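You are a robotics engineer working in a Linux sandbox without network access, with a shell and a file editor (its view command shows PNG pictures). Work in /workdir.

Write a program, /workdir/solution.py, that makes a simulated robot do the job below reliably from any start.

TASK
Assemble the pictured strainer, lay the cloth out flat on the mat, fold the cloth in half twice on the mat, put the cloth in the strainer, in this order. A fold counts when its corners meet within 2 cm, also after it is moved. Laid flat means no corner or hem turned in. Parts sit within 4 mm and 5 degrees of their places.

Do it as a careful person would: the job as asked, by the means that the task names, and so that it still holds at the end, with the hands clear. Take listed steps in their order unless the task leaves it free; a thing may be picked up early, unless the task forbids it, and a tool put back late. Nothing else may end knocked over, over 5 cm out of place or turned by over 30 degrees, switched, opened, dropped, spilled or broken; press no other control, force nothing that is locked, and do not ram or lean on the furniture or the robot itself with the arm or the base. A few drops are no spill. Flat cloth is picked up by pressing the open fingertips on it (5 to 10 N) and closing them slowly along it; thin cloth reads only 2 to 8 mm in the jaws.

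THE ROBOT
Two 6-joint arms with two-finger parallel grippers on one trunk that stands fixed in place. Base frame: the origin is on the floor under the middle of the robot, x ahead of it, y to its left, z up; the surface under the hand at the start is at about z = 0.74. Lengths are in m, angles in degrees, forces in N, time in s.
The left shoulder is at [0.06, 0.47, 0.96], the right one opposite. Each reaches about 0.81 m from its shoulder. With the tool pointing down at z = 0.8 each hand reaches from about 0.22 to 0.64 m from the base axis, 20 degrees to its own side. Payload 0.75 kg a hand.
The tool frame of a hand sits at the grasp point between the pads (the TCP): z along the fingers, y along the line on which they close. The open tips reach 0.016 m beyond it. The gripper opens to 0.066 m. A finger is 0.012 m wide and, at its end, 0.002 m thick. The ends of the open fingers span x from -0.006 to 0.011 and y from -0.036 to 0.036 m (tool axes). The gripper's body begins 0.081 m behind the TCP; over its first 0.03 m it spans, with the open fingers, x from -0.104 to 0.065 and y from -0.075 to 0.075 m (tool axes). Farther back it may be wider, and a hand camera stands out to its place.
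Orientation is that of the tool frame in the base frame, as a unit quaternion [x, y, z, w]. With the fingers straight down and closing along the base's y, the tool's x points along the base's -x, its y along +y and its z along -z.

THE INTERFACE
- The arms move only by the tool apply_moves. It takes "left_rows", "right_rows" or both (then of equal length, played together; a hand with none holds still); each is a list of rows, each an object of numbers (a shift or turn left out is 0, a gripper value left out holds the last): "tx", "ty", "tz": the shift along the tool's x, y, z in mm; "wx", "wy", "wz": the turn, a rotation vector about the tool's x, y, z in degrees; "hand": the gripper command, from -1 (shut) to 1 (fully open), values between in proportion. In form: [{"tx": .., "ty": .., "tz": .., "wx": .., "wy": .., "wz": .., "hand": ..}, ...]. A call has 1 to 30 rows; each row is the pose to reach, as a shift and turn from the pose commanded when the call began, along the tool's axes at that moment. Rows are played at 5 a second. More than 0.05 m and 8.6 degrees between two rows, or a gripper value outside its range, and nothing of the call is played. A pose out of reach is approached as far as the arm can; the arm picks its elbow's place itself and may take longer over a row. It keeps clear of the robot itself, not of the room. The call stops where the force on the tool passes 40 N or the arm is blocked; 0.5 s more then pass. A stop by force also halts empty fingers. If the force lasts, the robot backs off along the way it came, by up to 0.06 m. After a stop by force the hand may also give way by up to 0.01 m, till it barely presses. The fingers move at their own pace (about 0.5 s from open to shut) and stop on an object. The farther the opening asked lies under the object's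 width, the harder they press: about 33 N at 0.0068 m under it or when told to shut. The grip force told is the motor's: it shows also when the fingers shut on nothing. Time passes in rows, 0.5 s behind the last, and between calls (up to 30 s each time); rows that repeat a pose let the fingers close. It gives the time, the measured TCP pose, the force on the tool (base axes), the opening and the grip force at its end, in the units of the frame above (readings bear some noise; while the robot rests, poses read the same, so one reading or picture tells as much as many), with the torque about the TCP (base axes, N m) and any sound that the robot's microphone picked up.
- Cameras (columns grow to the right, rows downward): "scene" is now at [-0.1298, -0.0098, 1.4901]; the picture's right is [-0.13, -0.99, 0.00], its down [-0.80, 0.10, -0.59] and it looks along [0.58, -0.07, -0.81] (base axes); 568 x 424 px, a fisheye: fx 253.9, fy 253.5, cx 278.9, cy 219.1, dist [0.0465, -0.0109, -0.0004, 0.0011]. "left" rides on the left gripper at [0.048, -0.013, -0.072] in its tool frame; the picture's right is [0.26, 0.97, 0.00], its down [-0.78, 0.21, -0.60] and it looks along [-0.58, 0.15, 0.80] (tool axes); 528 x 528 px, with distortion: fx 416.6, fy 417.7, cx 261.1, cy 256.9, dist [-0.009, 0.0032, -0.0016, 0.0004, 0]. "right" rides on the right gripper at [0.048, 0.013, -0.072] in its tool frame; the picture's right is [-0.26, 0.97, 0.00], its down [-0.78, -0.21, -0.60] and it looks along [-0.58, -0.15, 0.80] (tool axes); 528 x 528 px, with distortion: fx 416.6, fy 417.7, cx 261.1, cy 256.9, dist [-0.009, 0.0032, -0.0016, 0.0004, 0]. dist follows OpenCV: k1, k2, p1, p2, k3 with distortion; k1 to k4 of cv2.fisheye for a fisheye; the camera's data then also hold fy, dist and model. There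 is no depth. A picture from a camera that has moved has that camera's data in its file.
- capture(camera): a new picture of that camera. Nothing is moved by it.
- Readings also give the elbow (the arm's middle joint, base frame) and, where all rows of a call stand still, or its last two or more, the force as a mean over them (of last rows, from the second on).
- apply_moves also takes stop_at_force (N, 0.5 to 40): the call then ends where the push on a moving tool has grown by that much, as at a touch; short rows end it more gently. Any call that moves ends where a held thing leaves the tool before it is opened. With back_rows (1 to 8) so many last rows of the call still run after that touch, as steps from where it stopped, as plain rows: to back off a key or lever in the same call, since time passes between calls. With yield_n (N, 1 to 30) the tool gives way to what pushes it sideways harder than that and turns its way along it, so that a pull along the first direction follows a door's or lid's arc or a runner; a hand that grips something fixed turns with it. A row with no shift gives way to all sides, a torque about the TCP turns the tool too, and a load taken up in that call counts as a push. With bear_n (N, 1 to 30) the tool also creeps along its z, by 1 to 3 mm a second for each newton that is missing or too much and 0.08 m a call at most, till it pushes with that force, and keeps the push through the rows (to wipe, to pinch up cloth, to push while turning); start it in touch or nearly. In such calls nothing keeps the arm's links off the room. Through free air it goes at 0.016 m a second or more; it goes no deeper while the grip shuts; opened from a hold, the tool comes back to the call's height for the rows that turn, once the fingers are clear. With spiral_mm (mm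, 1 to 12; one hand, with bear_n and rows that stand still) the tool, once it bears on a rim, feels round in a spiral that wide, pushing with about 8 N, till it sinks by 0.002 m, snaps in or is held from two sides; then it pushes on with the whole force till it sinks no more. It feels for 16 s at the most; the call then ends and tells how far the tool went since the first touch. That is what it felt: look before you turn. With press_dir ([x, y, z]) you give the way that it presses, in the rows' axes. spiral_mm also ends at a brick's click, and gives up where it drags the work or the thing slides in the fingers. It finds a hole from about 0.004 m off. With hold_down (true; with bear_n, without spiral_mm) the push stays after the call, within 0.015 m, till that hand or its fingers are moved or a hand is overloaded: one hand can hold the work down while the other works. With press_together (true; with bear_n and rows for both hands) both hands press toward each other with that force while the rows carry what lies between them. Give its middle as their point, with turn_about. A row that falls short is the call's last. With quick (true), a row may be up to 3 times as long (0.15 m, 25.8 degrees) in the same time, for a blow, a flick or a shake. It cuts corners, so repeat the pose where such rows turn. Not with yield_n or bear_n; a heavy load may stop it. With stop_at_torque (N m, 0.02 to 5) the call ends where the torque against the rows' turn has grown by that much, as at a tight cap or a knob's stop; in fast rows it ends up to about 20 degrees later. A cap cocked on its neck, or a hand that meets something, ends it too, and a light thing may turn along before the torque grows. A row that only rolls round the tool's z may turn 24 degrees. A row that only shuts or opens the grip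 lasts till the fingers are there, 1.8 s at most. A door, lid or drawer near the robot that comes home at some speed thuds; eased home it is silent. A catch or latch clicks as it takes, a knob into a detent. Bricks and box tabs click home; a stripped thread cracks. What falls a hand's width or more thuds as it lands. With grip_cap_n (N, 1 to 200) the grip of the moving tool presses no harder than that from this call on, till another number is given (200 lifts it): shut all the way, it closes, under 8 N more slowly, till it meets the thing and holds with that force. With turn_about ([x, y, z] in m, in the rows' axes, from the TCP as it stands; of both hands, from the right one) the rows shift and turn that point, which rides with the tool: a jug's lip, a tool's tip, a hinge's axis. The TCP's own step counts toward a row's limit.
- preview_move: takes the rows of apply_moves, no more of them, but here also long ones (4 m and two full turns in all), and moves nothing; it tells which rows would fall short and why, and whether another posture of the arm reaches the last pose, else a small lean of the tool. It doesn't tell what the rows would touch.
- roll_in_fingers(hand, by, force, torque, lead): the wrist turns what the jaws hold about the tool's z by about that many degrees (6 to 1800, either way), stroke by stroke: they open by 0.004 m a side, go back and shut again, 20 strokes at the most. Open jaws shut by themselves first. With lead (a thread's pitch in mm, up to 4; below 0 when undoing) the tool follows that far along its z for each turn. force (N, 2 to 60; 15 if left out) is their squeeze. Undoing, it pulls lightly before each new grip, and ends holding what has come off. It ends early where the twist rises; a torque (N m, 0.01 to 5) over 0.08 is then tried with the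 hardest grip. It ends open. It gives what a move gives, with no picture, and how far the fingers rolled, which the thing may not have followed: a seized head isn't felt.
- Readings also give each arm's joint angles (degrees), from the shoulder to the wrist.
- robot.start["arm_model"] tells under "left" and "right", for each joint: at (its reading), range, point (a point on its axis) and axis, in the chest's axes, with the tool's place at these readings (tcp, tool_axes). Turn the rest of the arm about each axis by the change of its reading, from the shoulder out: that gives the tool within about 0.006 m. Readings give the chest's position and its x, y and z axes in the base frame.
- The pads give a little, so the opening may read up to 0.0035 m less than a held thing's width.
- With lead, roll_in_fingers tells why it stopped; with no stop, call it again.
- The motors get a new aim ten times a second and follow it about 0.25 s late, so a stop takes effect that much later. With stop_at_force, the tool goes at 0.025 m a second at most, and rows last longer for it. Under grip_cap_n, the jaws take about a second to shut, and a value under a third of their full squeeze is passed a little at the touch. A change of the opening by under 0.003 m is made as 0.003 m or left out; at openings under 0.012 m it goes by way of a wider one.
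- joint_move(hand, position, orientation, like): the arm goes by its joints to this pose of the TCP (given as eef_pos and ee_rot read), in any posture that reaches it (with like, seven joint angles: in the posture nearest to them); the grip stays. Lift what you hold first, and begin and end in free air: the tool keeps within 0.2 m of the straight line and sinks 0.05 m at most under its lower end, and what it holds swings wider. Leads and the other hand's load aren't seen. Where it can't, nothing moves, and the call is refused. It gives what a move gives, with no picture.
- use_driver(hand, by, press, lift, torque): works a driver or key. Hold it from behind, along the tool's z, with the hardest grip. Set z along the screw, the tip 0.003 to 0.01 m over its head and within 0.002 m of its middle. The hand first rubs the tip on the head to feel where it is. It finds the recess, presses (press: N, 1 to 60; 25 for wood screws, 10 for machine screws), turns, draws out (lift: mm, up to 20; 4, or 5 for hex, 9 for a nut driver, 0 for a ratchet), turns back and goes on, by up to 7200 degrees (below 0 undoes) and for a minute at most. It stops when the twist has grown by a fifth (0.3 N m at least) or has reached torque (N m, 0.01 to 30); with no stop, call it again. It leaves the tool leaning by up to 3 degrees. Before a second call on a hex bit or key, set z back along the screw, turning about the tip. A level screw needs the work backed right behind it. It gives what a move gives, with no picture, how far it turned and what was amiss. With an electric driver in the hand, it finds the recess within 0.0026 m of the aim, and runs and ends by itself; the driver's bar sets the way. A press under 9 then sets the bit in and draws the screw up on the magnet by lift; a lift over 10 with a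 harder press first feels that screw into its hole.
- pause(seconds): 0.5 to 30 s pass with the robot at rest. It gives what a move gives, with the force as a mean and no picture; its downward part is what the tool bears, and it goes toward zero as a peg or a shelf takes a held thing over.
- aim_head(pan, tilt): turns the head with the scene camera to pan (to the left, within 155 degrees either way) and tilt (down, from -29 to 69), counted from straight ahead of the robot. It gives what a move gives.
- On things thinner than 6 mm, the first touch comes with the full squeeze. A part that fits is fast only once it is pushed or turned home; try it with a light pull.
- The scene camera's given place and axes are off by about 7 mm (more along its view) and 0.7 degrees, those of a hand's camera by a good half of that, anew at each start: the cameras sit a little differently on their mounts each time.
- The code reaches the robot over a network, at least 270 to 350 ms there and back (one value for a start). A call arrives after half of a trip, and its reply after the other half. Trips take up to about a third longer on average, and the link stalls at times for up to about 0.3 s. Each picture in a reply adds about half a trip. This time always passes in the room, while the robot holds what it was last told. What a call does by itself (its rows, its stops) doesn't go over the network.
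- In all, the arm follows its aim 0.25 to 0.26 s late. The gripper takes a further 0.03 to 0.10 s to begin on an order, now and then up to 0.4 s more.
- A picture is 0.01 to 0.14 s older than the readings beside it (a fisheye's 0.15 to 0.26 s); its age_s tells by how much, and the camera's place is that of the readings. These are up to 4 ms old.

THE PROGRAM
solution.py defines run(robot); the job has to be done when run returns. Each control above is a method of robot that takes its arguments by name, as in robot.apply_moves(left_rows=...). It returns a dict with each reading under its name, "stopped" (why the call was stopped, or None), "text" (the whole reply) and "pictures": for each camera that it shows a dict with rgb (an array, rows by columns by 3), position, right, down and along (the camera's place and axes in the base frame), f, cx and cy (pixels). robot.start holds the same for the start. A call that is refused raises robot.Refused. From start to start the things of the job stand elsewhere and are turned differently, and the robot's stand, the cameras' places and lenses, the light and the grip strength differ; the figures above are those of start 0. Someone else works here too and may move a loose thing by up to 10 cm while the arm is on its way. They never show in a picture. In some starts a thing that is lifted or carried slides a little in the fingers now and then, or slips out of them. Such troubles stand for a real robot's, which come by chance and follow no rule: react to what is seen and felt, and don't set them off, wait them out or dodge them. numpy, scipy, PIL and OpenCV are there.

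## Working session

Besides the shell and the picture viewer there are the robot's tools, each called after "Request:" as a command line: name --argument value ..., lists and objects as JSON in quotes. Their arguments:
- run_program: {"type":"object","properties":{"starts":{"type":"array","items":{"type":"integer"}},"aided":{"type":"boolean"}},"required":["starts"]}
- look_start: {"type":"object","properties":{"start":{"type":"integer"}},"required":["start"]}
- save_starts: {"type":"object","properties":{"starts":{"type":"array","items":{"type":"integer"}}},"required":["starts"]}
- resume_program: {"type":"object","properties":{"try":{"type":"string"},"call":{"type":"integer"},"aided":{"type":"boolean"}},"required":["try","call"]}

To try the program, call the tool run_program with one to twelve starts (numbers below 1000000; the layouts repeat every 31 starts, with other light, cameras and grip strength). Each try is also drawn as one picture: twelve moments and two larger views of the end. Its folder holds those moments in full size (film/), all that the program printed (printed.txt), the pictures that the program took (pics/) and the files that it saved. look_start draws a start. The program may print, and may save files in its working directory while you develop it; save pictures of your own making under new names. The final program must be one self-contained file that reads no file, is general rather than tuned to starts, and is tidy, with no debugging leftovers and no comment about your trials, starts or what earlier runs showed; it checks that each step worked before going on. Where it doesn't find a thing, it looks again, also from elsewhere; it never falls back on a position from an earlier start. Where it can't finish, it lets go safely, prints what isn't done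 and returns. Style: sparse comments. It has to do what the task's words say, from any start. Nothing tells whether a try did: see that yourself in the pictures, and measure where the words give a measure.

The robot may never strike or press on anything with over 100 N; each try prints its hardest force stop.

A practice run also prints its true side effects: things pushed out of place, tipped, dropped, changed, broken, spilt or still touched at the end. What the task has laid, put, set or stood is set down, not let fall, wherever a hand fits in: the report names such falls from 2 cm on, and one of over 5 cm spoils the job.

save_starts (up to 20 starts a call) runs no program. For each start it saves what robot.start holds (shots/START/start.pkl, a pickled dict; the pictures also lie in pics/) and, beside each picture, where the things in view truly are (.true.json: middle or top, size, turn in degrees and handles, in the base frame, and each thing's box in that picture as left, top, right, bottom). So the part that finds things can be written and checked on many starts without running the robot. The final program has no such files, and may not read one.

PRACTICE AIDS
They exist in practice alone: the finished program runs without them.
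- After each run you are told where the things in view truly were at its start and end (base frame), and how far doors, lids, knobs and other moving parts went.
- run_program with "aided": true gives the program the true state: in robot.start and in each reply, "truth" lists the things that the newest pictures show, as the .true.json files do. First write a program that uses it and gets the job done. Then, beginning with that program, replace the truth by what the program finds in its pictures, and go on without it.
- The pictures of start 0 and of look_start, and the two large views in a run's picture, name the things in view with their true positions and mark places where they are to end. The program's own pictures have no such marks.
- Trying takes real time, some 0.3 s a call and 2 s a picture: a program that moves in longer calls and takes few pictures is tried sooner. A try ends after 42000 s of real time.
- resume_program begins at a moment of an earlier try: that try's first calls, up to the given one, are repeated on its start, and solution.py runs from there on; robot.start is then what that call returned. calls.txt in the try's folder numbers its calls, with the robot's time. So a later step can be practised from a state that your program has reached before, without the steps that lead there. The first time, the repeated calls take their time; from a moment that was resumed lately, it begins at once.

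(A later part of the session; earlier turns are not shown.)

```bash
cd /workdir && cat src/75_steps.py
```

```text
# ---------------------------------------------------------------- spreading, folding and stowing the cloth

VARIANT = dict(hem=0, hem_release='low', near=1, margin=0.008, two_opening=0.044, hem_opening=0.04, touch=0.005, two_release='sweep', bias=0.001, stow='tip', stow_opening=0.055, spring=0.007, way=-135)  # DBG
RELEASES = dict(leave=(0, dict(opening=0.04, sweep=0.0)), sweep=(30, dict(opening=0.016, sweep=0.028, lift=0.005)), wide=(0, dict(opening=0.06)), plain=(0, dict(opening=0.03)), back=(-25, dict(opening=0.03)), ahead=(30, dict(opening=0.03)), low=(0, dict(opening=0.04, lift=-0.007)))  # DBG
# Where the fingertips meet, along the hem and inward from a corner, and their opening (mm).
STYLES = [(14, 11, 32), (14, 16, 40)]
PLEAT = 0.015
AWAY = toward(0)


def landing(end, way, length, drag=0.04):
    """A way for the fingertips that lays hanging cloth down so that it trails behind them."""
    s = np.linspace(0, 1, 8)[:, None]
    path = end - way * (length + drag) * (1 - s) + UP * (length - 0.004) * (1 - 0.25 * s - 0.75 * s ** 2.5)
    return [path[0] + UP * 0.03, *path]


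def part(routes, first, end=None):
    return {arm: route[first:end] for arm, route in routes.items()}


class Laundry(Handling):
    def __init__(self, rig, mat, sieve):
        super().__init__(rig, mat, sieve)
        # The flat cloth's place: on the mat, and as far as it allows in both arms' reach.
        self.place = self.middle + [-0.025, np.clip(-0.4 * self.middle[1], -0.025, 0.01), 0]
        # For the second fold both hands meet on the strip, one behind the other; the far one needs it on its own side.
        self.side = 1 if self.middle[1] > -0.02 else -1
        self.strip = self.middle + [-0.075, self.side * 0.042 - self.middle[1], 0]
        self.strip[1] = np.clip(self.strip[1], self.middle[1] - 0.03, self.middle[1] + 0.028)

    def on_mat(self, points, margin=0.0):
        return square_distance(self.mat, points).max() < MAT_HALF - margin

    def over_edge(self, end, length, low):
        """A landing that draws the hanging cloth up over the table's near edge, which unrolls its hem."""
        marks = (0.02, length + 0.04), (-0.08, length + 0.025), (-0.08, low), (0.01, low)
        return [at([self.middle[0] - MAT_HALF + x, end[1]], TABLE + z) for x, z in marks] + [end]

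    def lay(self, routes, way, style):
        """Follow the routes down to the mat and let go there."""
        lean, options = RELEASES[style]
        if not self.carry(routes, step=0.018, lean=np.cross(-way, UP) * lean):
            return False
        dbg_cloth('laid', self, DBG.get('pairs')); dbg([(arm.name, int(norm(upright(arm.tool())[0])), mm(tips(arm.tool()) - routes[arm][-1])) for arm in routes], dbg_widths(self))  # DBG
        self.release(way * ('sweep' in options), **options)
        return True

    # ------------------------------------------------------------ spreading

    def take_corner(self, sight, skip):
        """Pinch a corner of the outline, with the left hand if it gets there. Returns the arm that holds it."""
        corners = sight.corners[skip:] + sight.corners[:skip]
        for arm, corner in itertools.product(self.rig.arms, corners):
            pinches = {arm: Pinch(corner.place + corner.inward * 0.015, heading(corner.inward) + 90, 0.042, slack=45)}
            cost, poses = self.choose(pinches)
            if cost < 8:
                dbg('CORNER', arm.name, corner.place, corner.doubt, 'off', dbg_off(self, corner.place), cost)  # DBG
                return arm if self.pinch(pinches, poses, tries=2) else None
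        raise Failed('no corner of the cloth is in reach')

    def hang(self, arm, point, roll):
        """Lift the held cloth clear of the table and bring it to point, with the wrist at that angle."""
        T = arm.tool(arm.goal)
        here, inward = tips(T), unit(at(point - tips(T), 0))
        swing = arm.bearing(point) + roll - arm.bearing(here) - wrap(heading(-upright(T)[1][:, 0]) - arm.bearing(here))
        self.rig.park(self.rig.other(arm))
        return self.carry({arm: [here + inward * 0.03 + UP * 0.11, at(here + inward * 0.11, 1.09), point]}, {arm: np.array([0, 0.6, 1]) * swing})

    def second_pinches(self, sight, held):
        """Costs and pinches for the right hand: on a corner next to the held one, or on a hem by the farthest."""
        farthest = norm(sight.outline - held).max()
        for corner in sight.corners:
            distance = norm(corner.place - held)
            if distance > max(farthest - 0.015, SIDE):
                for hem in sight.legs(corner):
                    length = min(norm(hem - corner.place), 0.11)
                    spot = corner.place + unit(hem - corner.place) * max(length - 0.02, 0.02)
                    inward = sight.inward(spot, 0.015)
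                    yield (corner.doubt + abs(corner.angle - 90) / 30 + 3 - 30 * length,
                           Pinch(spot + inward * 0.011, heading(inward), 0.032, slack=30, creep=0.006))
            elif distance > 0.19:
                yield 2 * corner.doubt - 1, self.corner_pinch(corner, unit(held - corner.place))[0]

    def trail(self):
        """The left hand draws the hanging cloth down along the mat. Returns the right hand's pinch on it."""
        rig, start = self.rig, np.array([0.42, min(self.middle[1], -0.01), 1.13])
        end = at(start + [0, 0.36, 0], MAT_TOP + 0.02)
        for roll, limit in ((-30, 4), (60, 5), (15, np.inf)):
            if not self.hang(rig.left, start, roll):
                return None
            rig.rest(1)
            if not self.carry({rig.left: [start + [0, 0.02, -0.04], end]}, step=0.02):
                return None
            sight = self.look(end - [0.02, 0.26, 0], 0.17)
            dbg_cloth('kite', self)  # DBG
            for cost, pinch in sorted(self.second_pinches(sight, end), key=lambda option: option[0]) if sight.found else []:
                dbg('tip', cost, pinch.spot[:2], 'off', dbg_off(self, pinch.spot), norm(pinch.spot - end))  # DBG
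                poses = cost < limit and self.choose({rig.right: pinch})[1]
                if poses:
                    return {rig.right: pinch}, poses
                if cost > limit:
                    break
        return None

    def open_out(self, sight, skip):
        """Hang the cloth from a corner, take it with the other hand as well, and lay it out."""
        rig, arm = self.rig, self.take_corner(sight, skip)
        if arm is rig.right:
            if self.hang(arm, np.array([0.36, self.middle[1] - 0.06, 1.1]), 0):
                self.carry({arm: [at([0.34, 0.13], MAT_TOP + 0.02)]}, step=0.02)
            return False
        second = arm and self.trail()
        if not second or not self.pinch(*second, tries=2):
            return False
        points = self.held_at()
        width = norm(points[rig.left] - points[rig.right]) - 0.01
        return self.through({arm: p + UP * 0.05 for arm, p in points.items()}) and self.lay_out(self.stretch(width), 0.02, False, 'sweep')

    def line(self, middle, width):
        return {arm: middle + [0, arm.side * width / 2, 0] for arm in self.rig.arms}

    def through(self, *stages, step=0.025):
        return self.carry({arm: [stage[arm] for stage in stages] for arm in stages[0]}, step=step)

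    def stretch(self, width):
        """Part the hands over the mat till the cloth just holds them back; returns how far apart they are then, or None if it is lost."""
        rig, high, lags = self.rig, at([0.45, self.place[1] + 0.015], 1.01), []
        for wanted in np.arange(width - 0.012, 0.4, 0.012):
            if not self.through(self.line(high, wanted), step=0.025):
                return None
            width = tips(rig.left.tool())[1] - tips(rig.right.tool())[1]
            dbg('stretching', wanted, width, dbg_widths(self))  # DBG
            lags.append(wanted - width)
            if len(lags) > 2 and lags[-1] > min(np.min(lags[1:]), 0.003) + 0.0045:
                break
        dbg('stretched', 0.0, width, dbg_widths(self)); dbg_cloth('taut', self)  # DBG
        return width - 0.002

    def laying_path(self, width, gathered, away):
        length = min(SIDE - gathered, SIDE ** 2 / (width + 0.025))
        end = self.place + [0, max(0, self.middle[1] - 0.145 + width / 2 - self.place[1]), 0.008]
        ahead = AWAY * (SIDE / 2 - gathered)
        return self.over_edge(end + ahead, SIDE - gathered, SIDE - gathered - 0.035) if away else landing(end - ahead, -AWAY, length)

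    def lay_out(self, width, gathered, away, style):
        """Lay the cloth that hangs between the hands down, away from the robot or toward it."""
        if width is None:
            return False
        first, *path = [self.line(p, width) for p in self.laying_path(width, gathered, away)]
        if not self.through(first):
            return False
        self.rig.rest(0.8)
        dbg_cloth('curtain', self); dbg(dbg_widths(self))  # DBG
        return self.lay({arm: [stage[arm] for stage in path] for arm in self.rig.arms}, AWAY if away else -AWAY, style)

    @staticmethod
    def corner_pinch(corner, along, straight=False):
        """A pinch across that hem of the corner which runs most nearly along the given way; also the hem's direction."""
        inset, depth, opening = np.array(STYLES[VARIANT['hem']]) / 1000
        side = np.sign(np.cross(along, corner.inward)[2]) or 1
        hem = along if straight else spin(-45 * side) @ corner.inward
        inward = spin(90 * side) @ hem
        return Pinch(corner.place + hem * inset + inward * depth, heading(inward), opening, slack=45, creep=0.006), hem

    def pair_job(self, sight, a, b):
        """Pinches at the corners a (left hand) and b, and the way from there to the mat."""
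        rig, along, straight = self.rig, unit(b.place - a.place), sight.off_hem(a, b) < 0.04
        inset, depth, opening = np.array(STYLES[VARIANT['hem']]) / 1000
        (left, left_hem), (right, right_hem) = self.corner_pinch(a, along, straight), self.corner_pinch(b, -along, straight)
        pinches, middle, apart = {rig.left: left, rig.right: right}, (left.spot + right.spot) / 2, left.spot - right.spot
        swing, width = wrap(90 - heading(apart)), np.clip(norm(b.place - a.place), 0.262, 0.272) - 2 * inset + 0.003
        inward = unit(sight.points.mean(0) - middle)
        near = (spin(swing) @ inward)[0] > 0
        away = not near or VARIANT['near']
        path = self.laying_path(width, depth + opening / 2, away)
        lifts = [middle + inward * 0.01 + UP * 0.04, at(middle + inward * 0.04, 0.87), at(middle * 0.6 + path[0] * 0.4, 0.96),
                 at(middle * 0.3 + path[0] * 0.7, 1.02)]
        shares = np.array([0, 0, 0.5] + [1] * (len(path) + 1))
        slack = max(min(norm(apart), width) - 0.017, 0.15)
        widths = [norm(apart) - 0.004] + [slack] * 3 + [width] * len(path)
        routes = {arm: [p + spin(swing * s) @ unit(apart) * arm.side * w / 2 for p, s, w in zip(lifts + path, shares, widths)] for arm in rig.arms}
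        turns = {arm: (swing + wrap(heading(-apart) - heading(hem))) * shares for arm, hem in zip(rig.arms, (left_hem, -right_hem))}
        cost, poses = self.choose(pinches, routes, turns)
        return cost + abs(swing) / 60 + 3 * near, pinches, poses, routes, turns, width if straight else None, slack, away, near

    def lay_by_corners(self, sight, pairs):
        """Lift the cloth by two corners and lay it on the mat."""
        best = np.inf,
        for doubt, a, b in pairs:
            for pair in ((a, b), (b, a)):
                if doubt + 1 < best[0] and pair[0].place[1] > pair[1].place[1] - 0.08:
                    job = self.pair_job(sight, *pair)
                    dbg('hem', doubt, job[0], [dbg_off(self, c.place) for c in pair], [dbg_ids(self, c.place)[0] for c in pair], job[5] is not None)  # DBG
                    best = min(best, (doubt + job[0] / 3,) + job[1:], key=lambda b: b[0])
        if best[0] == np.inf:
            raise Failed('no two corners of the cloth are in reach')
        _, pinches, poses, routes, turns, width, slack, away, near = best
        dbg('chosen', 'near' if near else 'far', 'away' if away else 'toward')  # DBG
        if not (self.pinch(pinches, poses) and self.carry(part(routes, 0, 1)) and self.carry(part(routes, 1, 4), part(turns, 1, 4))):
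            return False
        _, depth, opening = np.array(STYLES[VARIANT['hem']]) / 1000
        return self.lay_out(width or self.stretch(slack + 0.01), depth + opening / 2, away, 'plain' if near else VARIANT['hem_release'])

    def lies_flat(self, sight):
        if sight.area < 0.93:
            return False
        corners, sides, stray = sight.rectangle()
        dbg('flat?', sight.area, mm(sides[:3]), mm(sides[3:]), stray, [dbg_off(self, p) for p in corners], corners.mean(0) - self.place, heading(corners[3] + corners[2] - corners[0] - corners[1]))  # DBG
        return sides.min() > 0.256 and stray < 0.012 and self.on_mat(corners, -0.008)

    def spread(self, sight=None):
        """Lay the cloth flat on the mat; returns the sight of it."""
        pair_tries = misses = 0
        for _ in range(14):
            sight = sight or self.find()
            DBG['pairs'] = None; dbg_cloth('STATE', self); dbg_time()  # DBG
            if self.lies_flat(sight) and False or dbg_flat(self):
                return sight
            pairs = [pair for pair in sight.pairs() if pair[0] < (9 if sight.area > 0.7 else 7)][:3]
            by_pair = pairs and sight.area > 0.33 and abs(sight.middle[1]) < 0.25 and pair_tries < (6 if sight.area > 0.7 else 2)
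            try:
                if by_pair:
                    pair_tries += 1
                    VARIANT.update(hem=(pair_tries - 1) // 2 % 2); dbg('HEM', VARIANT['hem'], VARIANT['hem_release'])  # DBG
                    done = self.lay_by_corners(sight, pairs)
                else:
                    pair_tries = 0
                    done = self.open_out(sight, misses % 3)
                    misses = 0 if done else misses + 1
            except Failed as trouble:
                dbg('TROUBLE', trouble)  # DBG
                pair_tries, done = 6 if by_pair else 0, False
            dbg('STEP', 'hem' if by_pair else 'corner', done, dbg_widths(self))  # DBG
            if self.rig.holding:
                self.put_down()
            sight = self.find(self.place if done else sight.middle)
        raise Failed('the cloth could not be laid flat')

    # ------------------------------------------------------------ folding

    def hang_job(self, pinches, path, way, swing=0.0):
        """Cost, poses, routes and turns for lifting the pinched cloth and laying it along the path."""
        middle = np.mean([pinch.spot for pinch in pinches.values()], 0)
        lifts = [middle + UP * 0.04, *np.linspace(at(middle, path[0][2]), path[0], 4)]
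        shares = np.array([0, 0, 1 / 3, 2 / 3] + [1] * len(path))
        routes = {arm: [p + spin(swing * s) @ (pinch.spot - middle) for p, s in zip(lifts + path[1:], shares)] for arm, pinch in pinches.items()}
        turns = dict.fromkeys(pinches, swing * shares)
        cost, poses = self.choose(pinches, routes, turns)
        return cost + abs(swing) / 90, pinches, poses, routes, turns, way

    def fold(self, job, release, **firmness):
        cost, pinches, poses, routes, turns, way = job
        if cost == np.inf:
            raise Failed('the hands do not reach across the cloth')
        dbg('fold plan', cost, [(arm.name, p.spot[:2], int(turns[arm][-1])) for arm, p in pinches.items()], heading(way))  # DBG
        crease = np.mean([p.spot for p in pinches.values()], 0); DBG['pairs'] = dbg_pairs(self, crease, list(pinches.values())[0].closing)  # DBG
        if not self.pinch(pinches, poses, **firmness):
            return False
        dbg_cloth('gathered', self, DBG['pairs'])  # DBG
        if not (self.carry(part(routes, 0, 2), step=0.018) and self.carry(part(routes, 2, 5), part(turns, 2, 5), step=0.018)):
            return False
        self.rig.rest(0.8)
        dbg_cloth('lifted', self, DBG['pairs']); dbg(dbg_widths(self), [tips(arm.tool()) for arm in pinches]); self.rig.look()  # DBG
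        return self.lay(part(routes, 5), way, release)

    def halve(self, pinches, length, release):
        """Lift the cloth by a pleat in each hand, so that both halves hang, and lay it down with the fold away from the robot."""
        along = pinches[self.rig.left].spot - pinches[self.rig.right].spot
        path = self.over_edge(self.folded + AWAY * (SIDE / 4 - PLEAT) + UP * 0.009, SIDE / 2 - PLEAT, length)
        return self.fold(self.hang_job(pinches, path, AWAY, wrap(90 - heading(along))), release)

    def fold_once(self, sight):
        """The upper half is left a little shorter, so that the second fold can be lifted by the lower layer."""
        quad = sight.rectangle()[0]
        ends = (quad[0] + quad[3]) / 2, (quad[1] + quad[2]) / 2
        along = unit(ends[0] - ends[1])
        self.folded = self.strip
        return self.halve({arm: Pinch(end - along * arm.side * 0.025 + spin(90) @ along * VARIANT['margin'], heading(along) + 90, 0.04)
                           for arm, end in zip(self.rig.arms, ends)}, 0.085, 'sweep')

    def fold_again(self, sight):
        quad = sight.quad()
        self.folded = at([self.strip[0], max(0.01, self.middle[1] - 0.08)], MAT_TOP)
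        hem, crease = (quad[0] + quad[1]) / 2, (quad[2] + quad[3]) / 2
        across = unit(crease - hem)
        bias = spin(90 * self.side) @ across * VARIANT['bias']
        pinches = [Pinch(crease - across * 0.017 + bias, heading(across) + 90, VARIANT['two_opening']),
                   Pinch(hem + across * VARIANT['touch'] + bias, heading(across) + 90, VARIANT['hem_opening'], edge=1)]
        return self.halve(dict(zip(self.rig.arms, pinches[::self.side])), 0.075, VARIANT['two_release'])

    def square_up(self, sight, corners):
        """Press the corners of a diagonal down, and stretch it if it is the shorter one."""
        quad = sight.quad()
        lengths = norm(quad[:2] - quad[2:])
        near, far = sight.rectangle()[0][[corners, corners + 2]]
        short = (lengths[1 - corners] - lengths[corners]) / 2
        pull, outward = short + VARIANT['spring'] if short > 0.003 else 0, unit(near - far)
        dbg('diagonal', corners, short, pull)  # DBG
        strokes = [Pinch(near + outward * (pull - 0.016), heading(outward), 0, pull, slack=90, press=4),
                   Pinch(far + outward * 0.016, heading(-outward), 0, slack=90, press=5)]
        return self.smooth(dict(zip(self.rig.arms, strokes[::-1] if corners else strokes)), 0.008)

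    def pat(self, sight):
        """Press the stack of corners down."""
        quad = sight.quad()
        corner = quad[1 if self.side > 0 else 0]
        outward = unit(corner - quad.mean(0))
        return self.smooth({self.rig.right: Pinch(corner - outward * 0.022, heading(outward), 0, slack=90, press=5)}, 0.012)

    # ------------------------------------------------------------ stowing

    def stow(self, sight, place, corner):
        """Take the folded cloth by its closed corner, and lay it into the sieve."""
        quad, way, opening = sight.quad(), toward(VARIANT['way']), VARIANT['stow_opening']
        outward = unit(quad[corner] - quad.mean(0))
        reach = 0.095
        if VARIANT['stow'] == 'mid':  # DBG
            outward = unit((quad[corner] + quad[VARIANT['other']]) / 2 - quad.mean(0)); reach = 0.067  # DBG
        edge = quad.mean(0) + outward * ((sight.outline - quad.mean(0)) @ outward).max()
        inset = opening - 0.01
        pinch = Pinch(edge - outward * inset, heading(-outward), opening, slide=opening / 2, scoop=6)
        first, *path = landing(place + way * (reach - inset) + UP * 0.009, way, 2 * reach - inset)
        dbg('stow', place)  # DBG
        arm = self.rig.left if outward[1] > 0 and place[2] < 0.76 else self.rig.right
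        job = self.hang_job({arm: pinch}, [first + UP * 0.025] + path, way, wrap(heading(way) - heading(outward)))
        return self.fold(job, 'leave', least=0.003)
```

```bash
cd /workdir && cat src/10_core.py src/20_arm.py
```

```text
"""Assemble the strainer, lay the cloth flat, fold it twice and put it in the strainer."""
import collections
import contextlib
import functools
import itertools

import cv2
import numpy as np
from scipy.ndimage import map_coordinates, maximum_filter1d
from scipy.spatial.transform import Rotation

TABLE = 0.74
MAT_TOP = TABLE + 0.004
UP = np.array([0.0, 0.0, 1.0])


class Failed(Exception):
    """A step that could not be completed."""


# ---------------------------------------------------------------- geometry

def unit(v):
    v = np.asarray(v, float)
    return v / np.maximum(np.linalg.norm(v, axis=-1, keepdims=True), 1e-12)


def norm(v):
    return np.linalg.norm(v, axis=-1)


def turn(rotvec):
    return cv2.Rodrigues(np.asarray(rotvec, float))[0]


def rotvec(R):
    return Rotation.from_matrix(R).as_rotvec()


def spin(degrees):
    return turn(UP * np.radians(degrees))


def heading(v):
    return np.degrees(np.arctan2(v[1], v[0]))


def toward(degrees):
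    return spin(degrees)[:, 0]


def wrap(degrees, period=360):
    return (degrees + period / 2) % period - period / 2


def at(p, z):
    return np.array([p[0], p[1], z], float)


def pose(p, R=np.eye(3)):
    T = np.eye(4)
    T[:3, :3], T[:3, 3] = R, p
    return T


def apply(T, points):
    return np.asarray(points, float) @ T[:3, :3].T + T[:3, 3]


def inverse(T):
    return pose(-T[:3, :3].T @ T[:3, 3], T[:3, :3].T)


def shifted(T, v):
    return pose(T[:3, 3] + v, T[:3, :3])


def backed(T, distance):
    return shifted(T, -T[:3, 2] * distance)


def nudged(T, x):
    """T shifted by x[:3] and turned about its own origin by x[3:], in base axes."""
    return pose(T[:3, 3] + x[:3], turn(x[3:]) @ T[:3, :3])


def difference(A, B):
    """The nudge that takes B to A."""
    return np.r_[A[:3, 3] - B[:3, 3], rotvec(A[:3, :3] @ B[:3, :3].T)]


def orthonormal(M):
    U, _, V = np.linalg.svd(np.asarray(M, float))
    return U @ V


def tool_down(yaw, lean=0.0, lean_heading=None):
    """Fingers down, the hand camera looking along yaw; the tips then swung by lean toward lean_heading."""
    axis = np.cross(toward(yaw if lean_heading is None else lean_heading), UP)
    return turn(axis * np.radians(lean)) @ spin(yaw) @ np.diag([-1.0, 1.0, -1.0])


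def least_squares(residuals, x, scale=1.0, steps=5):
    """Gauss-Newton with Cauchy weights; x is in units of its prior spread about zero."""
    x = np.array(x, float)
    for _ in range(steps):
        r = residuals(x)
        J = np.stack([(residuals(x + 1e-3 * e) - r) / 1e-3 for e in np.eye(len(x))], 1)
        w = 1 / (1 + (r / scale) ** 2)
        x -= np.linalg.solve(J.T @ (J * w[:, None]) + np.eye(len(x)), J.T @ (w * r) + x)
    return x


def disc(radius):
    size = 2 * int(round(radius)) + 1
    return cv2.getStructuringElement(cv2.MORPH_ELLIPSE, (size, size))


def blur(image, sigma):
    return cv2.GaussianBlur(np.asarray(image, np.float32), (0, 0), sigma)


def largest(mask):
    count, labels, stats, _ = cv2.connectedComponentsWithStats(mask.astype(np.uint8))
    if count < 2:
        return np.zeros(mask.shape, bool)
    return labels == 1 + np.argmax(stats[1:, cv2.CC_STAT_AREA])


# ---------------------------------------------------------------- pictures

class View:
    """One picture with its lens, its pose T and colour features."""

    def __init__(self, picture, balance, hidden=None):
        self.raw = np.asarray(picture['rgb'])[..., :3]
        axes = np.array([picture['right'], picture['down'], picture['along']]).T
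        self.given = self.T = pose(picture['position'], orthonormal(axes))
        self.f = np.array([picture['f'], picture.get('fy', picture['f'])])
        self.c = np.array([picture['cx'], picture['cy']])
        self.dist = np.array(picture['dist'], float)
        self.fisheye = picture['model'] == 'fisheye'
        self.hidden = np.zeros(self.raw.shape[:2], bool) if hidden is None else hidden
        self.develop(balance)

    def develop(self, balance):
        self.rgb = self.raw.astype(np.float32) * np.float32(balance)
        logs = np.log(blur(self.rgb, 0.5 if self.fisheye else 0.8) + 4)
        self.red = logs[..., 0] - logs[..., 1]
        self.blue = logs[..., 2] - logs[..., 1]
        self.light = logs[..., 1]
        self.dark = self.raw.max(2) < 55

    @property
    def eye(self):
        return self.T[:3, 3]

    def project(self, points):
        X = (np.asarray(points, float) - self.eye) @ self.T[:3, :3]
        d = self.dist
        if self.fisheye:
            r = np.hypot(X[..., 0], X[..., 1]) + 1e-12
            t = np.arctan2(r, X[..., 2])
            gain = t * np.polyval([d[3], d[2], d[1], d[0], 1], t * t) / r
            return X[..., :2] * gain[..., None] * self.f + self.c
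        z = np.maximum(X[..., 2], 1e-3)
        x, y = X[..., 0] / z, X[..., 1] / z
        r2 = np.minimum(x * x + y * y, 2)
        k = np.polyval([d[4], d[1], d[0], 1], r2)
        u = x * k + 2 * d[2] * x * y + d[3] * (r2 + 2 * x * x)
        v = y * k + 2 * d[3] * x * y + d[2] * (r2 + 2 * y * y)
        return np.stack([u, v], -1) * self.f + self.c

    def own_rays(self, pixels):
        K = np.array([[self.f[0], 0, self.c[0]], [0, self.f[1], self.c[1]], [0, 0, 1]])
        undistort = cv2.fisheye.undistortPoints if self.fisheye else cv2.undistortPoints
        flat = undistort(np.asarray(pixels, float).reshape(-1, 1, 2), K, self.dist).reshape(-1, 2)
        return np.c_[flat, np.ones(len(flat))]

    def land(self, own_rays, z):
        rays = own_rays @ self.T[:3, :3].T
        return self.eye + rays * ((z - self.eye[2]) / rays[:, 2])[:, None]

    @staticmethod
    def sample(image, pixels, outside=0.0):
        return map_coordinates(np.asarray(image, np.float32), [pixels[..., 1], pixels[..., 0]], order=1, cval=outside)


class Plan:
    """A level grid onto which pictures are mapped; rows run along x, columns along y."""

    def __init__(self, centre, half_x, half_y, step):
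        self.step = step
        self.origin = np.array([centre[0] - half_x, centre[1] - half_y])
        self.z = centre[2]
        self.shape = (int(round(2 * half_x / step)) + 1, int(round(2 * half_y / step)) + 1)
        self.points = self.place(np.stack(np.indices(self.shape), -1))

    def place(self, cells):
        xy = self.origin + np.asarray(cells) * self.step
        return np.concatenate([xy, np.full(xy.shape[:-1] + (1,), self.z)], -1)

    def cell(self, points):
        return (np.asarray(points)[..., :2] - self.origin) / self.step

    def map(self, view, *images):
        """The images on the grid, and last where the view sees it."""
        uv = view.project(self.points).astype(np.float32)
        maps = [cv2.remap(np.asarray(i, np.float32), uv, None, cv2.INTER_LINEAR) for i in images + (~view.hidden,)]
        return maps[:-1] + [maps[-1] > 0.99]

    def read(self, image, points):
        return View.sample(image, self.cell(points)[..., ::-1])

    def box(self, mask):
        """Middle, side lengths and heading of the smallest rectangle round the mask."""
        centre, size, angle = cv2.minAreaRect(np.argwhere(mask).astype(np.float32))
        return self.place(centre), np.array(size) * self.step, angle


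# ---------------------------------------------------------------- arms

JOINTS = [0, 1, 3, 4, 5, 6]
FULL_OPEN = 0.066
TIP = 0.016
# The soft joints: spring rates, sag per N m of gravity torque and half the friction band.
STIFFNESS = np.array([43.0, 265.0, 227.0, 10.4, 37.0, 10.4])
SAG = np.radians([0.0, 0.19, 0.22, 1.6, 0.6, 0.0])
BAND = np.radians([0.22, 0.58, 0.35, 0.08, 0.05, 0.2])
# Spread of the unknown errors: the arm's base pose, the joints' zeros and the camera's mount.
ERROR_SPREAD = np.r_[[0.005] * 3, [0.01] * 3, [0.015] * 3, [0.05] * 3, [0.003] * 3, [0.005] * 3]
SAFE_HEIGHT = 0.87
FOREARM_RADIUS = 0.03
HAND = Shape([[(-8, -22, -30), (8, 22, 0)], [(-18, -46, -81), (18, 46, -30)], [(-35, -76, -102), (35, 76, -76)],
              [(-122, -25, -150), (0, 25, -100)], [(30, -27, -100), (65, 27, -66)], [(-35, -35, -230), (35, 35, -100)]],
             None, spacing=15)
HAND_CORNERS = np.array([corner for box in HAND.boxes for corner in itertools.product(*box.T)])


def tips(T):
    return apply(T, [0, 0, TIP])


def hand_gap(A, B):
    return min(HAND.distance(A, apply(B, HAND.points)), HAND.distance(B, apply(A, HAND.points)))


def arm_gap(joints):
    """The least distance between the two arms' hands and forearms at these joint angles."""
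    hands = [arm.tool(q) for arm, q in joints.items()]
    forearms = [np.linspace(*arm.chain(q)[1][[2, 4]], 20) for arm, q in joints.items()]
    return min(hand_gap(*hands), *(HAND.distance(T, line) - FOREARM_RADIUS for T, line in zip(hands, forearms[::-1])))


class Arm:
    """Kinematics, calibration and command state of one arm. Joint angles are as the motors read them."""

    def __init__(self, name, start):
        model = start['arm_model'][name]
        chest = np.array(start['chest position'])
        self.name = name
        self.side = 1 if name == 'left' else -1
        self.home = np.radians(model['at'])[JOINTS]
        self.limits = np.radians(model['range'])[JOINTS]
        self.points = np.array(model['point'])[JOINTS] + chest
        self.axes = unit(np.array(model['axis'])[JOINTS])
        self.tcp = pose(np.array(model['tcp']) + chest, orthonormal(np.array(model['tool_axes']).T))
        self.shoulder = self.points[1]
        camera = View(start['pictures'][name], 1)
        self.given_mount, self.lens = inverse(self.tcp) @ camera.given, (camera.f, camera.c)
        self.set_errors(np.zeros(18))
        self.q = self.goal = self.aim = self.home.copy()
        self.lost = True
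        self.way = np.zeros(6)
        self.bias = np.zeros(6)
        self.width = start[name + '_width']
        self.balance = np.ones(3)
        self.fingers = None

    def set_errors(self, errors):
        self.base = nudged(pose(self.shoulder), errors[:6]) @ pose(-self.shoulder)
        self.zeros = errors[6:12]
        self.mount = nudged(self.given_mount, errors[12:])

    def chain(self, q):
        R, t = np.eye(3), np.zeros(3)
        points, axes = np.empty((6, 3)), np.empty((6, 3))
        for i in range(6):
            points[i], axes[i] = R @ self.points[i] + t, R @ self.axes[i]
            Q = turn(axes[i] * (q[i] - self.home[i]))
            R, t = Q @ R, Q @ (t - points[i]) + points[i]
        return pose(t, R) @ self.tcp, points, axes

    def jacobian(self, q):
        T, points, axes = self.chain(q)
        return T, np.r_[np.cross(axes, T[:3, 3] - points).T, axes.T]

    def solve(self, target, q):
        """Joint angles that put the nominal chain at the target, or None."""
        for _ in range(30):
            T, J = self.jacobian(q)
            error = difference(target, T)
            if np.abs(error).max() < 2e-5:
                return q
            step = np.linalg.solve(J.T @ J + 1e-6 * np.eye(6), J.T @ error)
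            q = q + step * min(1, 0.6 / np.abs(step).max())
        return None

    def tool(self, q=None):
        """Where the tool truly is."""
        return self.base @ self.chain((self.q if q is None else q) + self.zeros)[0]

    def reach(self, T, near=None, margin=3.0):
        """Joint angles for a true tool pose, elbow up and clear of the trunk, limits and singularities, or None."""
        target = inverse(self.base) @ T
        wrist = apply(target, [0, 0, -norm(self.points[4] - self.tcp[:3, 3])])
        if (np.abs(wrist) < [0.18, 0.25, 1.09]).all() or (np.abs(apply(target, HAND_CORNERS)) < [0.162, 0.19, 0.97]).all(1).any():
            return None
        wrist = wrist - self.shoulder
        if norm(wrist) > norm(self.points[2] - self.shoulder) + norm(self.points[4] - self.points[2]):
            return None
        if near is None:
            q = np.radians([heading(wrist) * self.axes[0, 2], 20, 95, 0, 50, 0])
            seed, _, axes = self.chain(q)
            q[5] = difference(target, seed)[3:] @ axes[5]
        else:
            q = near + self.zeros
        q = self.solve(target, q)
        if q is None:
            return None
        q = wrap(q, 2 * np.pi) - self.zeros
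        low = np.maximum(self.limits[:, 0], np.radians([-180, -180, 22, -110, 8, -180]))
        high = np.minimum(self.limits[:, 1], np.radians([180, 180, 165, 110, 180, 180]))
        return q if np.all((q > low + np.radians(margin)) & (q < high - np.radians(margin))) else None

    def command(self, q, force):
        """The joint command that brings the arm to q against gravity and friction, and pushes with force."""
        T, points, axes = self.chain(q)
        masses = [((points[1] + points[2]) / 2, 0.8, 1), ((points[2] + points[4]) / 2, 0.7, 2),
                  (points[4] + 0.09 * T[:3, 2], 0.6, 5)]
        gravity = sum((np.cross(p - points, -9.8 * m * UP) * axes).sum(1) * (np.arange(6) <= last)
                      for p, m, last in masses)
        torque = np.cross(axes, T[:3, 3] - points) @ force
        return q - SAG * gravity + BAND * self.way + self.bias + torque / STIFFNESS

    def read(self, reply):
        q = np.radians(reply[self.name + '_joint angles'])[JOINTS]
        T, J = self.jacobian(q)
        error = np.array(reply[self.name + '_eef_pos']) - T[:3, 3]
        self.q = q + J[:3].T @ np.linalg.solve(J[:3] @ J[:3].T + 0.01 * np.eye(3), error)
        self.width = reply[self.name + '_width']
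        self.grip_force = reply[self.name + '_grasp_force']

    def bearing(self, p):
        return heading(np.asarray(p)[:2] - self.shoulder[:2])

    def drawn_in(self, T, distance):
        return shifted(T, -toward(self.bearing(T[:3, 3])) * distance)

    def leaned_out(self, R, p, degrees):
        return turn(np.cross(toward(self.bearing(p)), UP) * np.radians(degrees)) @ R

    def viewpoint(self, target, R, distance, pixel_row=-0.2):
        """The tool pose from which the hand camera sees the target, a little off the fingers' side of the picture."""
        ray = R @ self.mount[:3, :3] @ unit([0, pixel_row, 1])
        return pose(target - ray * distance - R @ self.mount[:3, 3], R)


class Rig:
    """The robot: both arms, in true poses, and the cameras."""

    def __init__(self, robot):
        self.robot = robot
        self.left, self.right = self.arms = Arm('left', robot.start), Arm('right', robot.start)
        self.scene_error = np.zeros(6)
        self.scene_balance = np.ones(3)
        self.stopped = None
        self.holding = []

    def other(self, arm):
        return self.right if arm is self.left else self.left

    def take(self, reply):
        for arm in self.arms:
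            arm.read(reply)
        self.stopped = reply['stopped'] or next((line for line in reply['text'].splitlines() if 'out of reach' in line), None)

    def look(self, arm=None):
        """A picture of the arm's hand camera, or of the scene camera."""
        name = arm.name if arm else 'scene'
        picture = self.robot.capture(camera=name)['pictures'][name]
        if arm is None:
            view = View(picture, self.scene_balance)
            view.T = nudged(view.given, self.scene_error)
        else:
            view = View(picture, arm.balance, arm.fingers)
            q = arm.solve(view.given @ inverse(arm.given_mount), arm.q)
            view.q = arm.q = arm.q if q is None else q
            view.T = arm.tool() @ arm.mount
        view.arm = arm
        dbg_view(view)  # DBG
        return view

    def rise(self, arm, height, width=None):
        """Straight up, drawing in toward the shoulder if the arm would not reach."""
        T = arm.tool(arm.goal)
        for inward in np.arange(0, 0.2, 0.01):
            goal = arm.drawn_in(shifted(T, UP * height), inward)
            if arm.reach(goal, arm.goal) is not None:
                return self.move(arm, goal, step=0.025, width=width)

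    def look_at(self, arm, target, yaw, lean, distance, pixel_row=-0.1):
        """A picture of the target from the reachable pose nearest to the wanted one."""
        for extra in (0, 4, 8, 12, 16, 20, 24, 28, 32, 36, 40, 45, 50, -8, -16, -24):
            R = arm.leaned_out(tool_down(yaw, lean), target, extra)
            T = arm.viewpoint(target, R, distance + 0.002 * max(extra, 0), pixel_row)
            if T[2, 3] > SAFE_HEIGHT and arm.reach(T, margin=4) is not None and self.way({arm: T}):
                self.go({arm: T})
                return [self.look(arm)]
        return []

    def rest(self, seconds):
        self.take(self.robot.pause(seconds=seconds))

    def sync(self, arm, q):
        """Go to q by a joint move, after which the commanded pose is known."""
        arm.way, arm.bias = np.sign(q - arm.q), np.zeros(6)
        aim = arm.command(q, np.zeros(3))
        T = arm.chain(aim)[0]
        with contextlib.suppress(self.robot.Refused):
            self.take(self.robot.joint_move(hand=arm.name, position=T[:3, 3].tolist(),
                                            orientation=Rotation.from_matrix(T[:3, :3]).as_quat().tolist(),
                                            like=np.insert(np.degrees(aim), 2, 0.0).tolist()))
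            arm.goal, arm.aim, arm.lost = q, aim, False

    def play(self, paths, widths=None, forces=None, **options):
        """Follow joint paths of equal length. Widths and forces may be given per arm, as one value or one per row."""
        count = len(next(iter(paths.values())))
        aims, grips = {}, {}
        for arm, path in paths.items():
            push = np.broadcast_to((forces or {}).get(arm, np.zeros(3)), (count, 3))
            aims[arm] = [arm.aim]
            for before, q, force in zip([arm.goal] + list(path), path, push):
                arm.way = np.where(np.abs(q - before) > np.radians(0.03), np.sign(q - before), arm.way)
                aims[arm].append(arm.command(q, force))
            if (widths or {}).get(arm) is not None:
                grips[arm] = np.broadcast_to(widths[arm], count)
            arm.goal = path[-1]
        rows = []
        for i in range(count):
            steps = [difference(arm.chain(a[i + 1])[0], arm.chain(a[i])[0]) for arm, a in aims.items()]
            parts = int(max(max(norm(s[:3]) / 0.048, np.degrees(norm(s[3:])) / 8.3) for s in steps)) + 1
            rows += [(i, {arm: a[i] + (a[i + 1] - a[i]) * k / parts for arm, a in aims.items()})
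                     for k in range(1, parts + 1)]
        for first in range(0, len(rows), 30):
            batch = rows[first:first + 30]
            call = {arm.name + '_rows': [self.row(arm, row[arm], grips[arm][i] if arm in grips else None)
                                         for i, row in batch] for arm in paths}
            self.take(self.robot.apply_moves(**call, **options))
            for arm in paths:
                arm.aim = batch[-1][1][arm]
            dbg_play(self, paths, forces, first + 30 >= len(rows))  # DBG
            if self.stopped:
                for arm in paths:
                    arm.goal, arm.lost, arm.bias = arm.q, True, np.zeros(6)
                    arm.aim = arm.command(arm.q, np.zeros(3))
                return False
        return True

    @staticmethod
    def row(arm, aim, width):
        step = inverse(arm.chain(arm.aim)[0]) @ arm.chain(aim)[0]
        values = np.r_[step[:3, 3] * 1000, np.degrees(rotvec(step[:3, :3]))]
        row = dict(zip(('tx', 'ty', 'tz', 'wx', 'wy', 'wz'), values.tolist()))
        if width is not None:
            row['hand'] = float(np.clip(2 * width / FULL_OPEN - 1, -1, 1))
        return row

    @staticmethod
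    def lines(routes, step, begin=None):
        """Joint paths along straight lines through each arm's poses, all arms passing them together."""
        paths = {arm: [begin[arm] if begin else arm.goal] for arm in routes}
        for leg in zip(*routes.values()):
            starts = [arm.tool(paths[arm][-1]) for arm in routes]
            moves = [difference(T, S) for T, S in zip(leg, starts)]
            count = int(max(max(norm(m[:3]) / step, np.degrees(norm(m[3:])) / 7) for m in moves)) + 1
            for arm, S, m in zip(routes, starts, moves):
                for k in range(1, count + 1):
                    T = nudged(S, m * k / count)
                    detours = (D for d in np.arange(0, 0.08, 0.003) for D in (arm.drawn_in(T, d), shifted(T, [d / 2, 0, 0])))
                    q = next((q for q in (arm.reach(D, paths[arm][-1], margin=0) for D in detours) if q is not None), None)
                    if q is None or np.abs(q - paths[arm][-1]).max() > 1:
                        raise Failed(f'the {arm.name} arm does not reach its way')
                    paths[arm].append(q)
        return {arm: path[1:] for arm, path in paths.items()}

    def follow(self, routes, step=0.035, **options):
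        for arm, route in routes.items():
            arm.bias = arm.bias * np.exp(-norm(route[-1][:3, 3] - arm.tool(arm.goal)[:3, 3]) / 0.1)
        return self.play(self.lines(routes, step), **options)

    def move(self, arm, *poses, step=0.035, width=None, force=np.zeros(3), **options):
        return self.follow({arm: poses}, step, widths={arm: width}, forces={arm: force}, **options)

    def travel(self, goals, widths=None):
        """Free moves by the joints, for hands that are above the things on the table."""
        paths = {}
        for arm, T in goals.items():
            q = arm.reach(T, margin=0)
            if q is None:
                raise Failed(f'the {arm.name} arm does not reach its goal')
            if arm.lost:
                self.sync(arm, arm.q)
            paths[arm], arm.bias = q, np.zeros(6)
        count = 1
        for arm, q in paths.items():
            marks = [arm.tool(arm.goal + (q - arm.goal) * t) for t in np.linspace(0, 1, 9)]
            moves = np.array([difference(b, a) for a, b in zip(marks, marks[1:])])
            count = max(count, int(8 * max(norm(moves[:, :3]).max() / 0.044, np.degrees(norm(moves[:, 3:]).max()) / 7.8)) + 1)
        return self.play({arm: np.linspace(arm.goal, q, count + 1)[1:] for arm, q in paths.items()},
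                         widths if isinstance(widths, dict) else dict.fromkeys(paths, widths))

    def way(self, goals):
        """Stages of free moves to the goals in which the arms keep apart, or None."""
        def apart(stages):
            joints = [{arm: arm.goal for arm in self.arms}]
            for stage in stages:
                joints.append(joints[-1] | {arm: arm.reach(T, margin=0) for arm, T in stage.items()})
            return all(q is not None for qs in joints for q in qs.values()) and all(
                arm_gap({arm: a[arm] + (b[arm] - a[arm]) * t for arm in a}) > least
                for a, b in zip(joints, joints[1:]) for t in np.linspace(0.1, 1, 12))

        least = min(0.008, arm_gap({arm: arm.goal for arm in self.arms}))
        free = [arm for arm in self.arms if arm not in self.holding]
        back = {arm: shifted(arm.tool(arm.goal), [0, 0.09 * arm.side, 0.01]) for arm in free}
        short = {arm: shifted(T, [0, 0.09 * arm.side, 0.01]) for arm, T in goals.items()}
        parked = {arm: self.parked(arm) for arm in free}
        ways = [[goals], [short, goals], [back, goals], [back, short, goals], [parked, goals], [back, parked, goals],
                [parked, short, goals]]
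        return next(filter(apart, ways), None)

    def go(self, goals, widths=FULL_OPEN):
        """Free moves at a safe height; a free arm makes room."""
        for _ in range(3):
            for arm in self.arms:
                if arm not in self.holding and tips(arm.tool())[2] < SAFE_HEIGHT - 0.025:
                    self.rise(arm, SAFE_HEIGHT - tips(arm.tool(arm.goal))[2])
            way = self.way(goals)
            dbg('NO WAY') if not way else None  # DBG
            if way and all(self.travel(stage, widths) for stage in way):
                return
            for arm in set(self.arms) - set(self.holding):
                with contextlib.suppress(Failed):
                    self.move(arm, shifted(arm.tool(arm.goal), [0, 0.05 * arm.side, 0]))
        raise Failed('the hands are in each other\'s way')

    def settle(self, arms, tolerance=0.001, turn_tolerance=0.5, tries=4):
        """Correct what sag and friction have left between the arms and their goals."""
        for _ in range(tries):
            off = [arm for arm in arms if not self.arrived(arm, tolerance, turn_tolerance)]
            if not off:
                return True
            for arm in off:
                error = arm.goal - arm.q
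                error[np.abs(error) < np.radians([0.05, 0.05, 0.05, 0.12, 0.08, 0.25])] = 0
                arm.way = np.where(error * arm.way > 0, arm.way, np.where(error == 0, arm.way, np.sign(error) * 0.9))
                arm.bias = arm.bias + 0.7 * np.clip(error, -0.04, 0.04)
            self.play({arm: [arm.goal] for arm in off})
        return all(self.arrived(arm, tolerance, turn_tolerance) for arm in arms)

    @staticmethod
    def arrived(arm, tolerance, turn_tolerance):
        error = difference(arm.tool(arm.goal), arm.tool())
        return norm(error[:3]) < tolerance and np.degrees(norm(error[3:])) < turn_tolerance

    def grip(self, arms, width, force=np.zeros(3), **options):
        return self.play({arm: [arm.goal] for arm in arms}, {arm: width for arm in arms},
                         {arm: force for arm in arms}, **options)

    @staticmethod
    def parked(arm):
        return pose([0.34, 0.56 * arm.side, 0.98], tool_down(0))

    def park(self, *arms):
        away = [arm for arm in arms or self.arms if norm(difference(arm.tool(), self.parked(arm))) > 0.05 or arm.width < 0.06]
        if away:
            self.go({arm: self.parked(arm) for arm in away})
```

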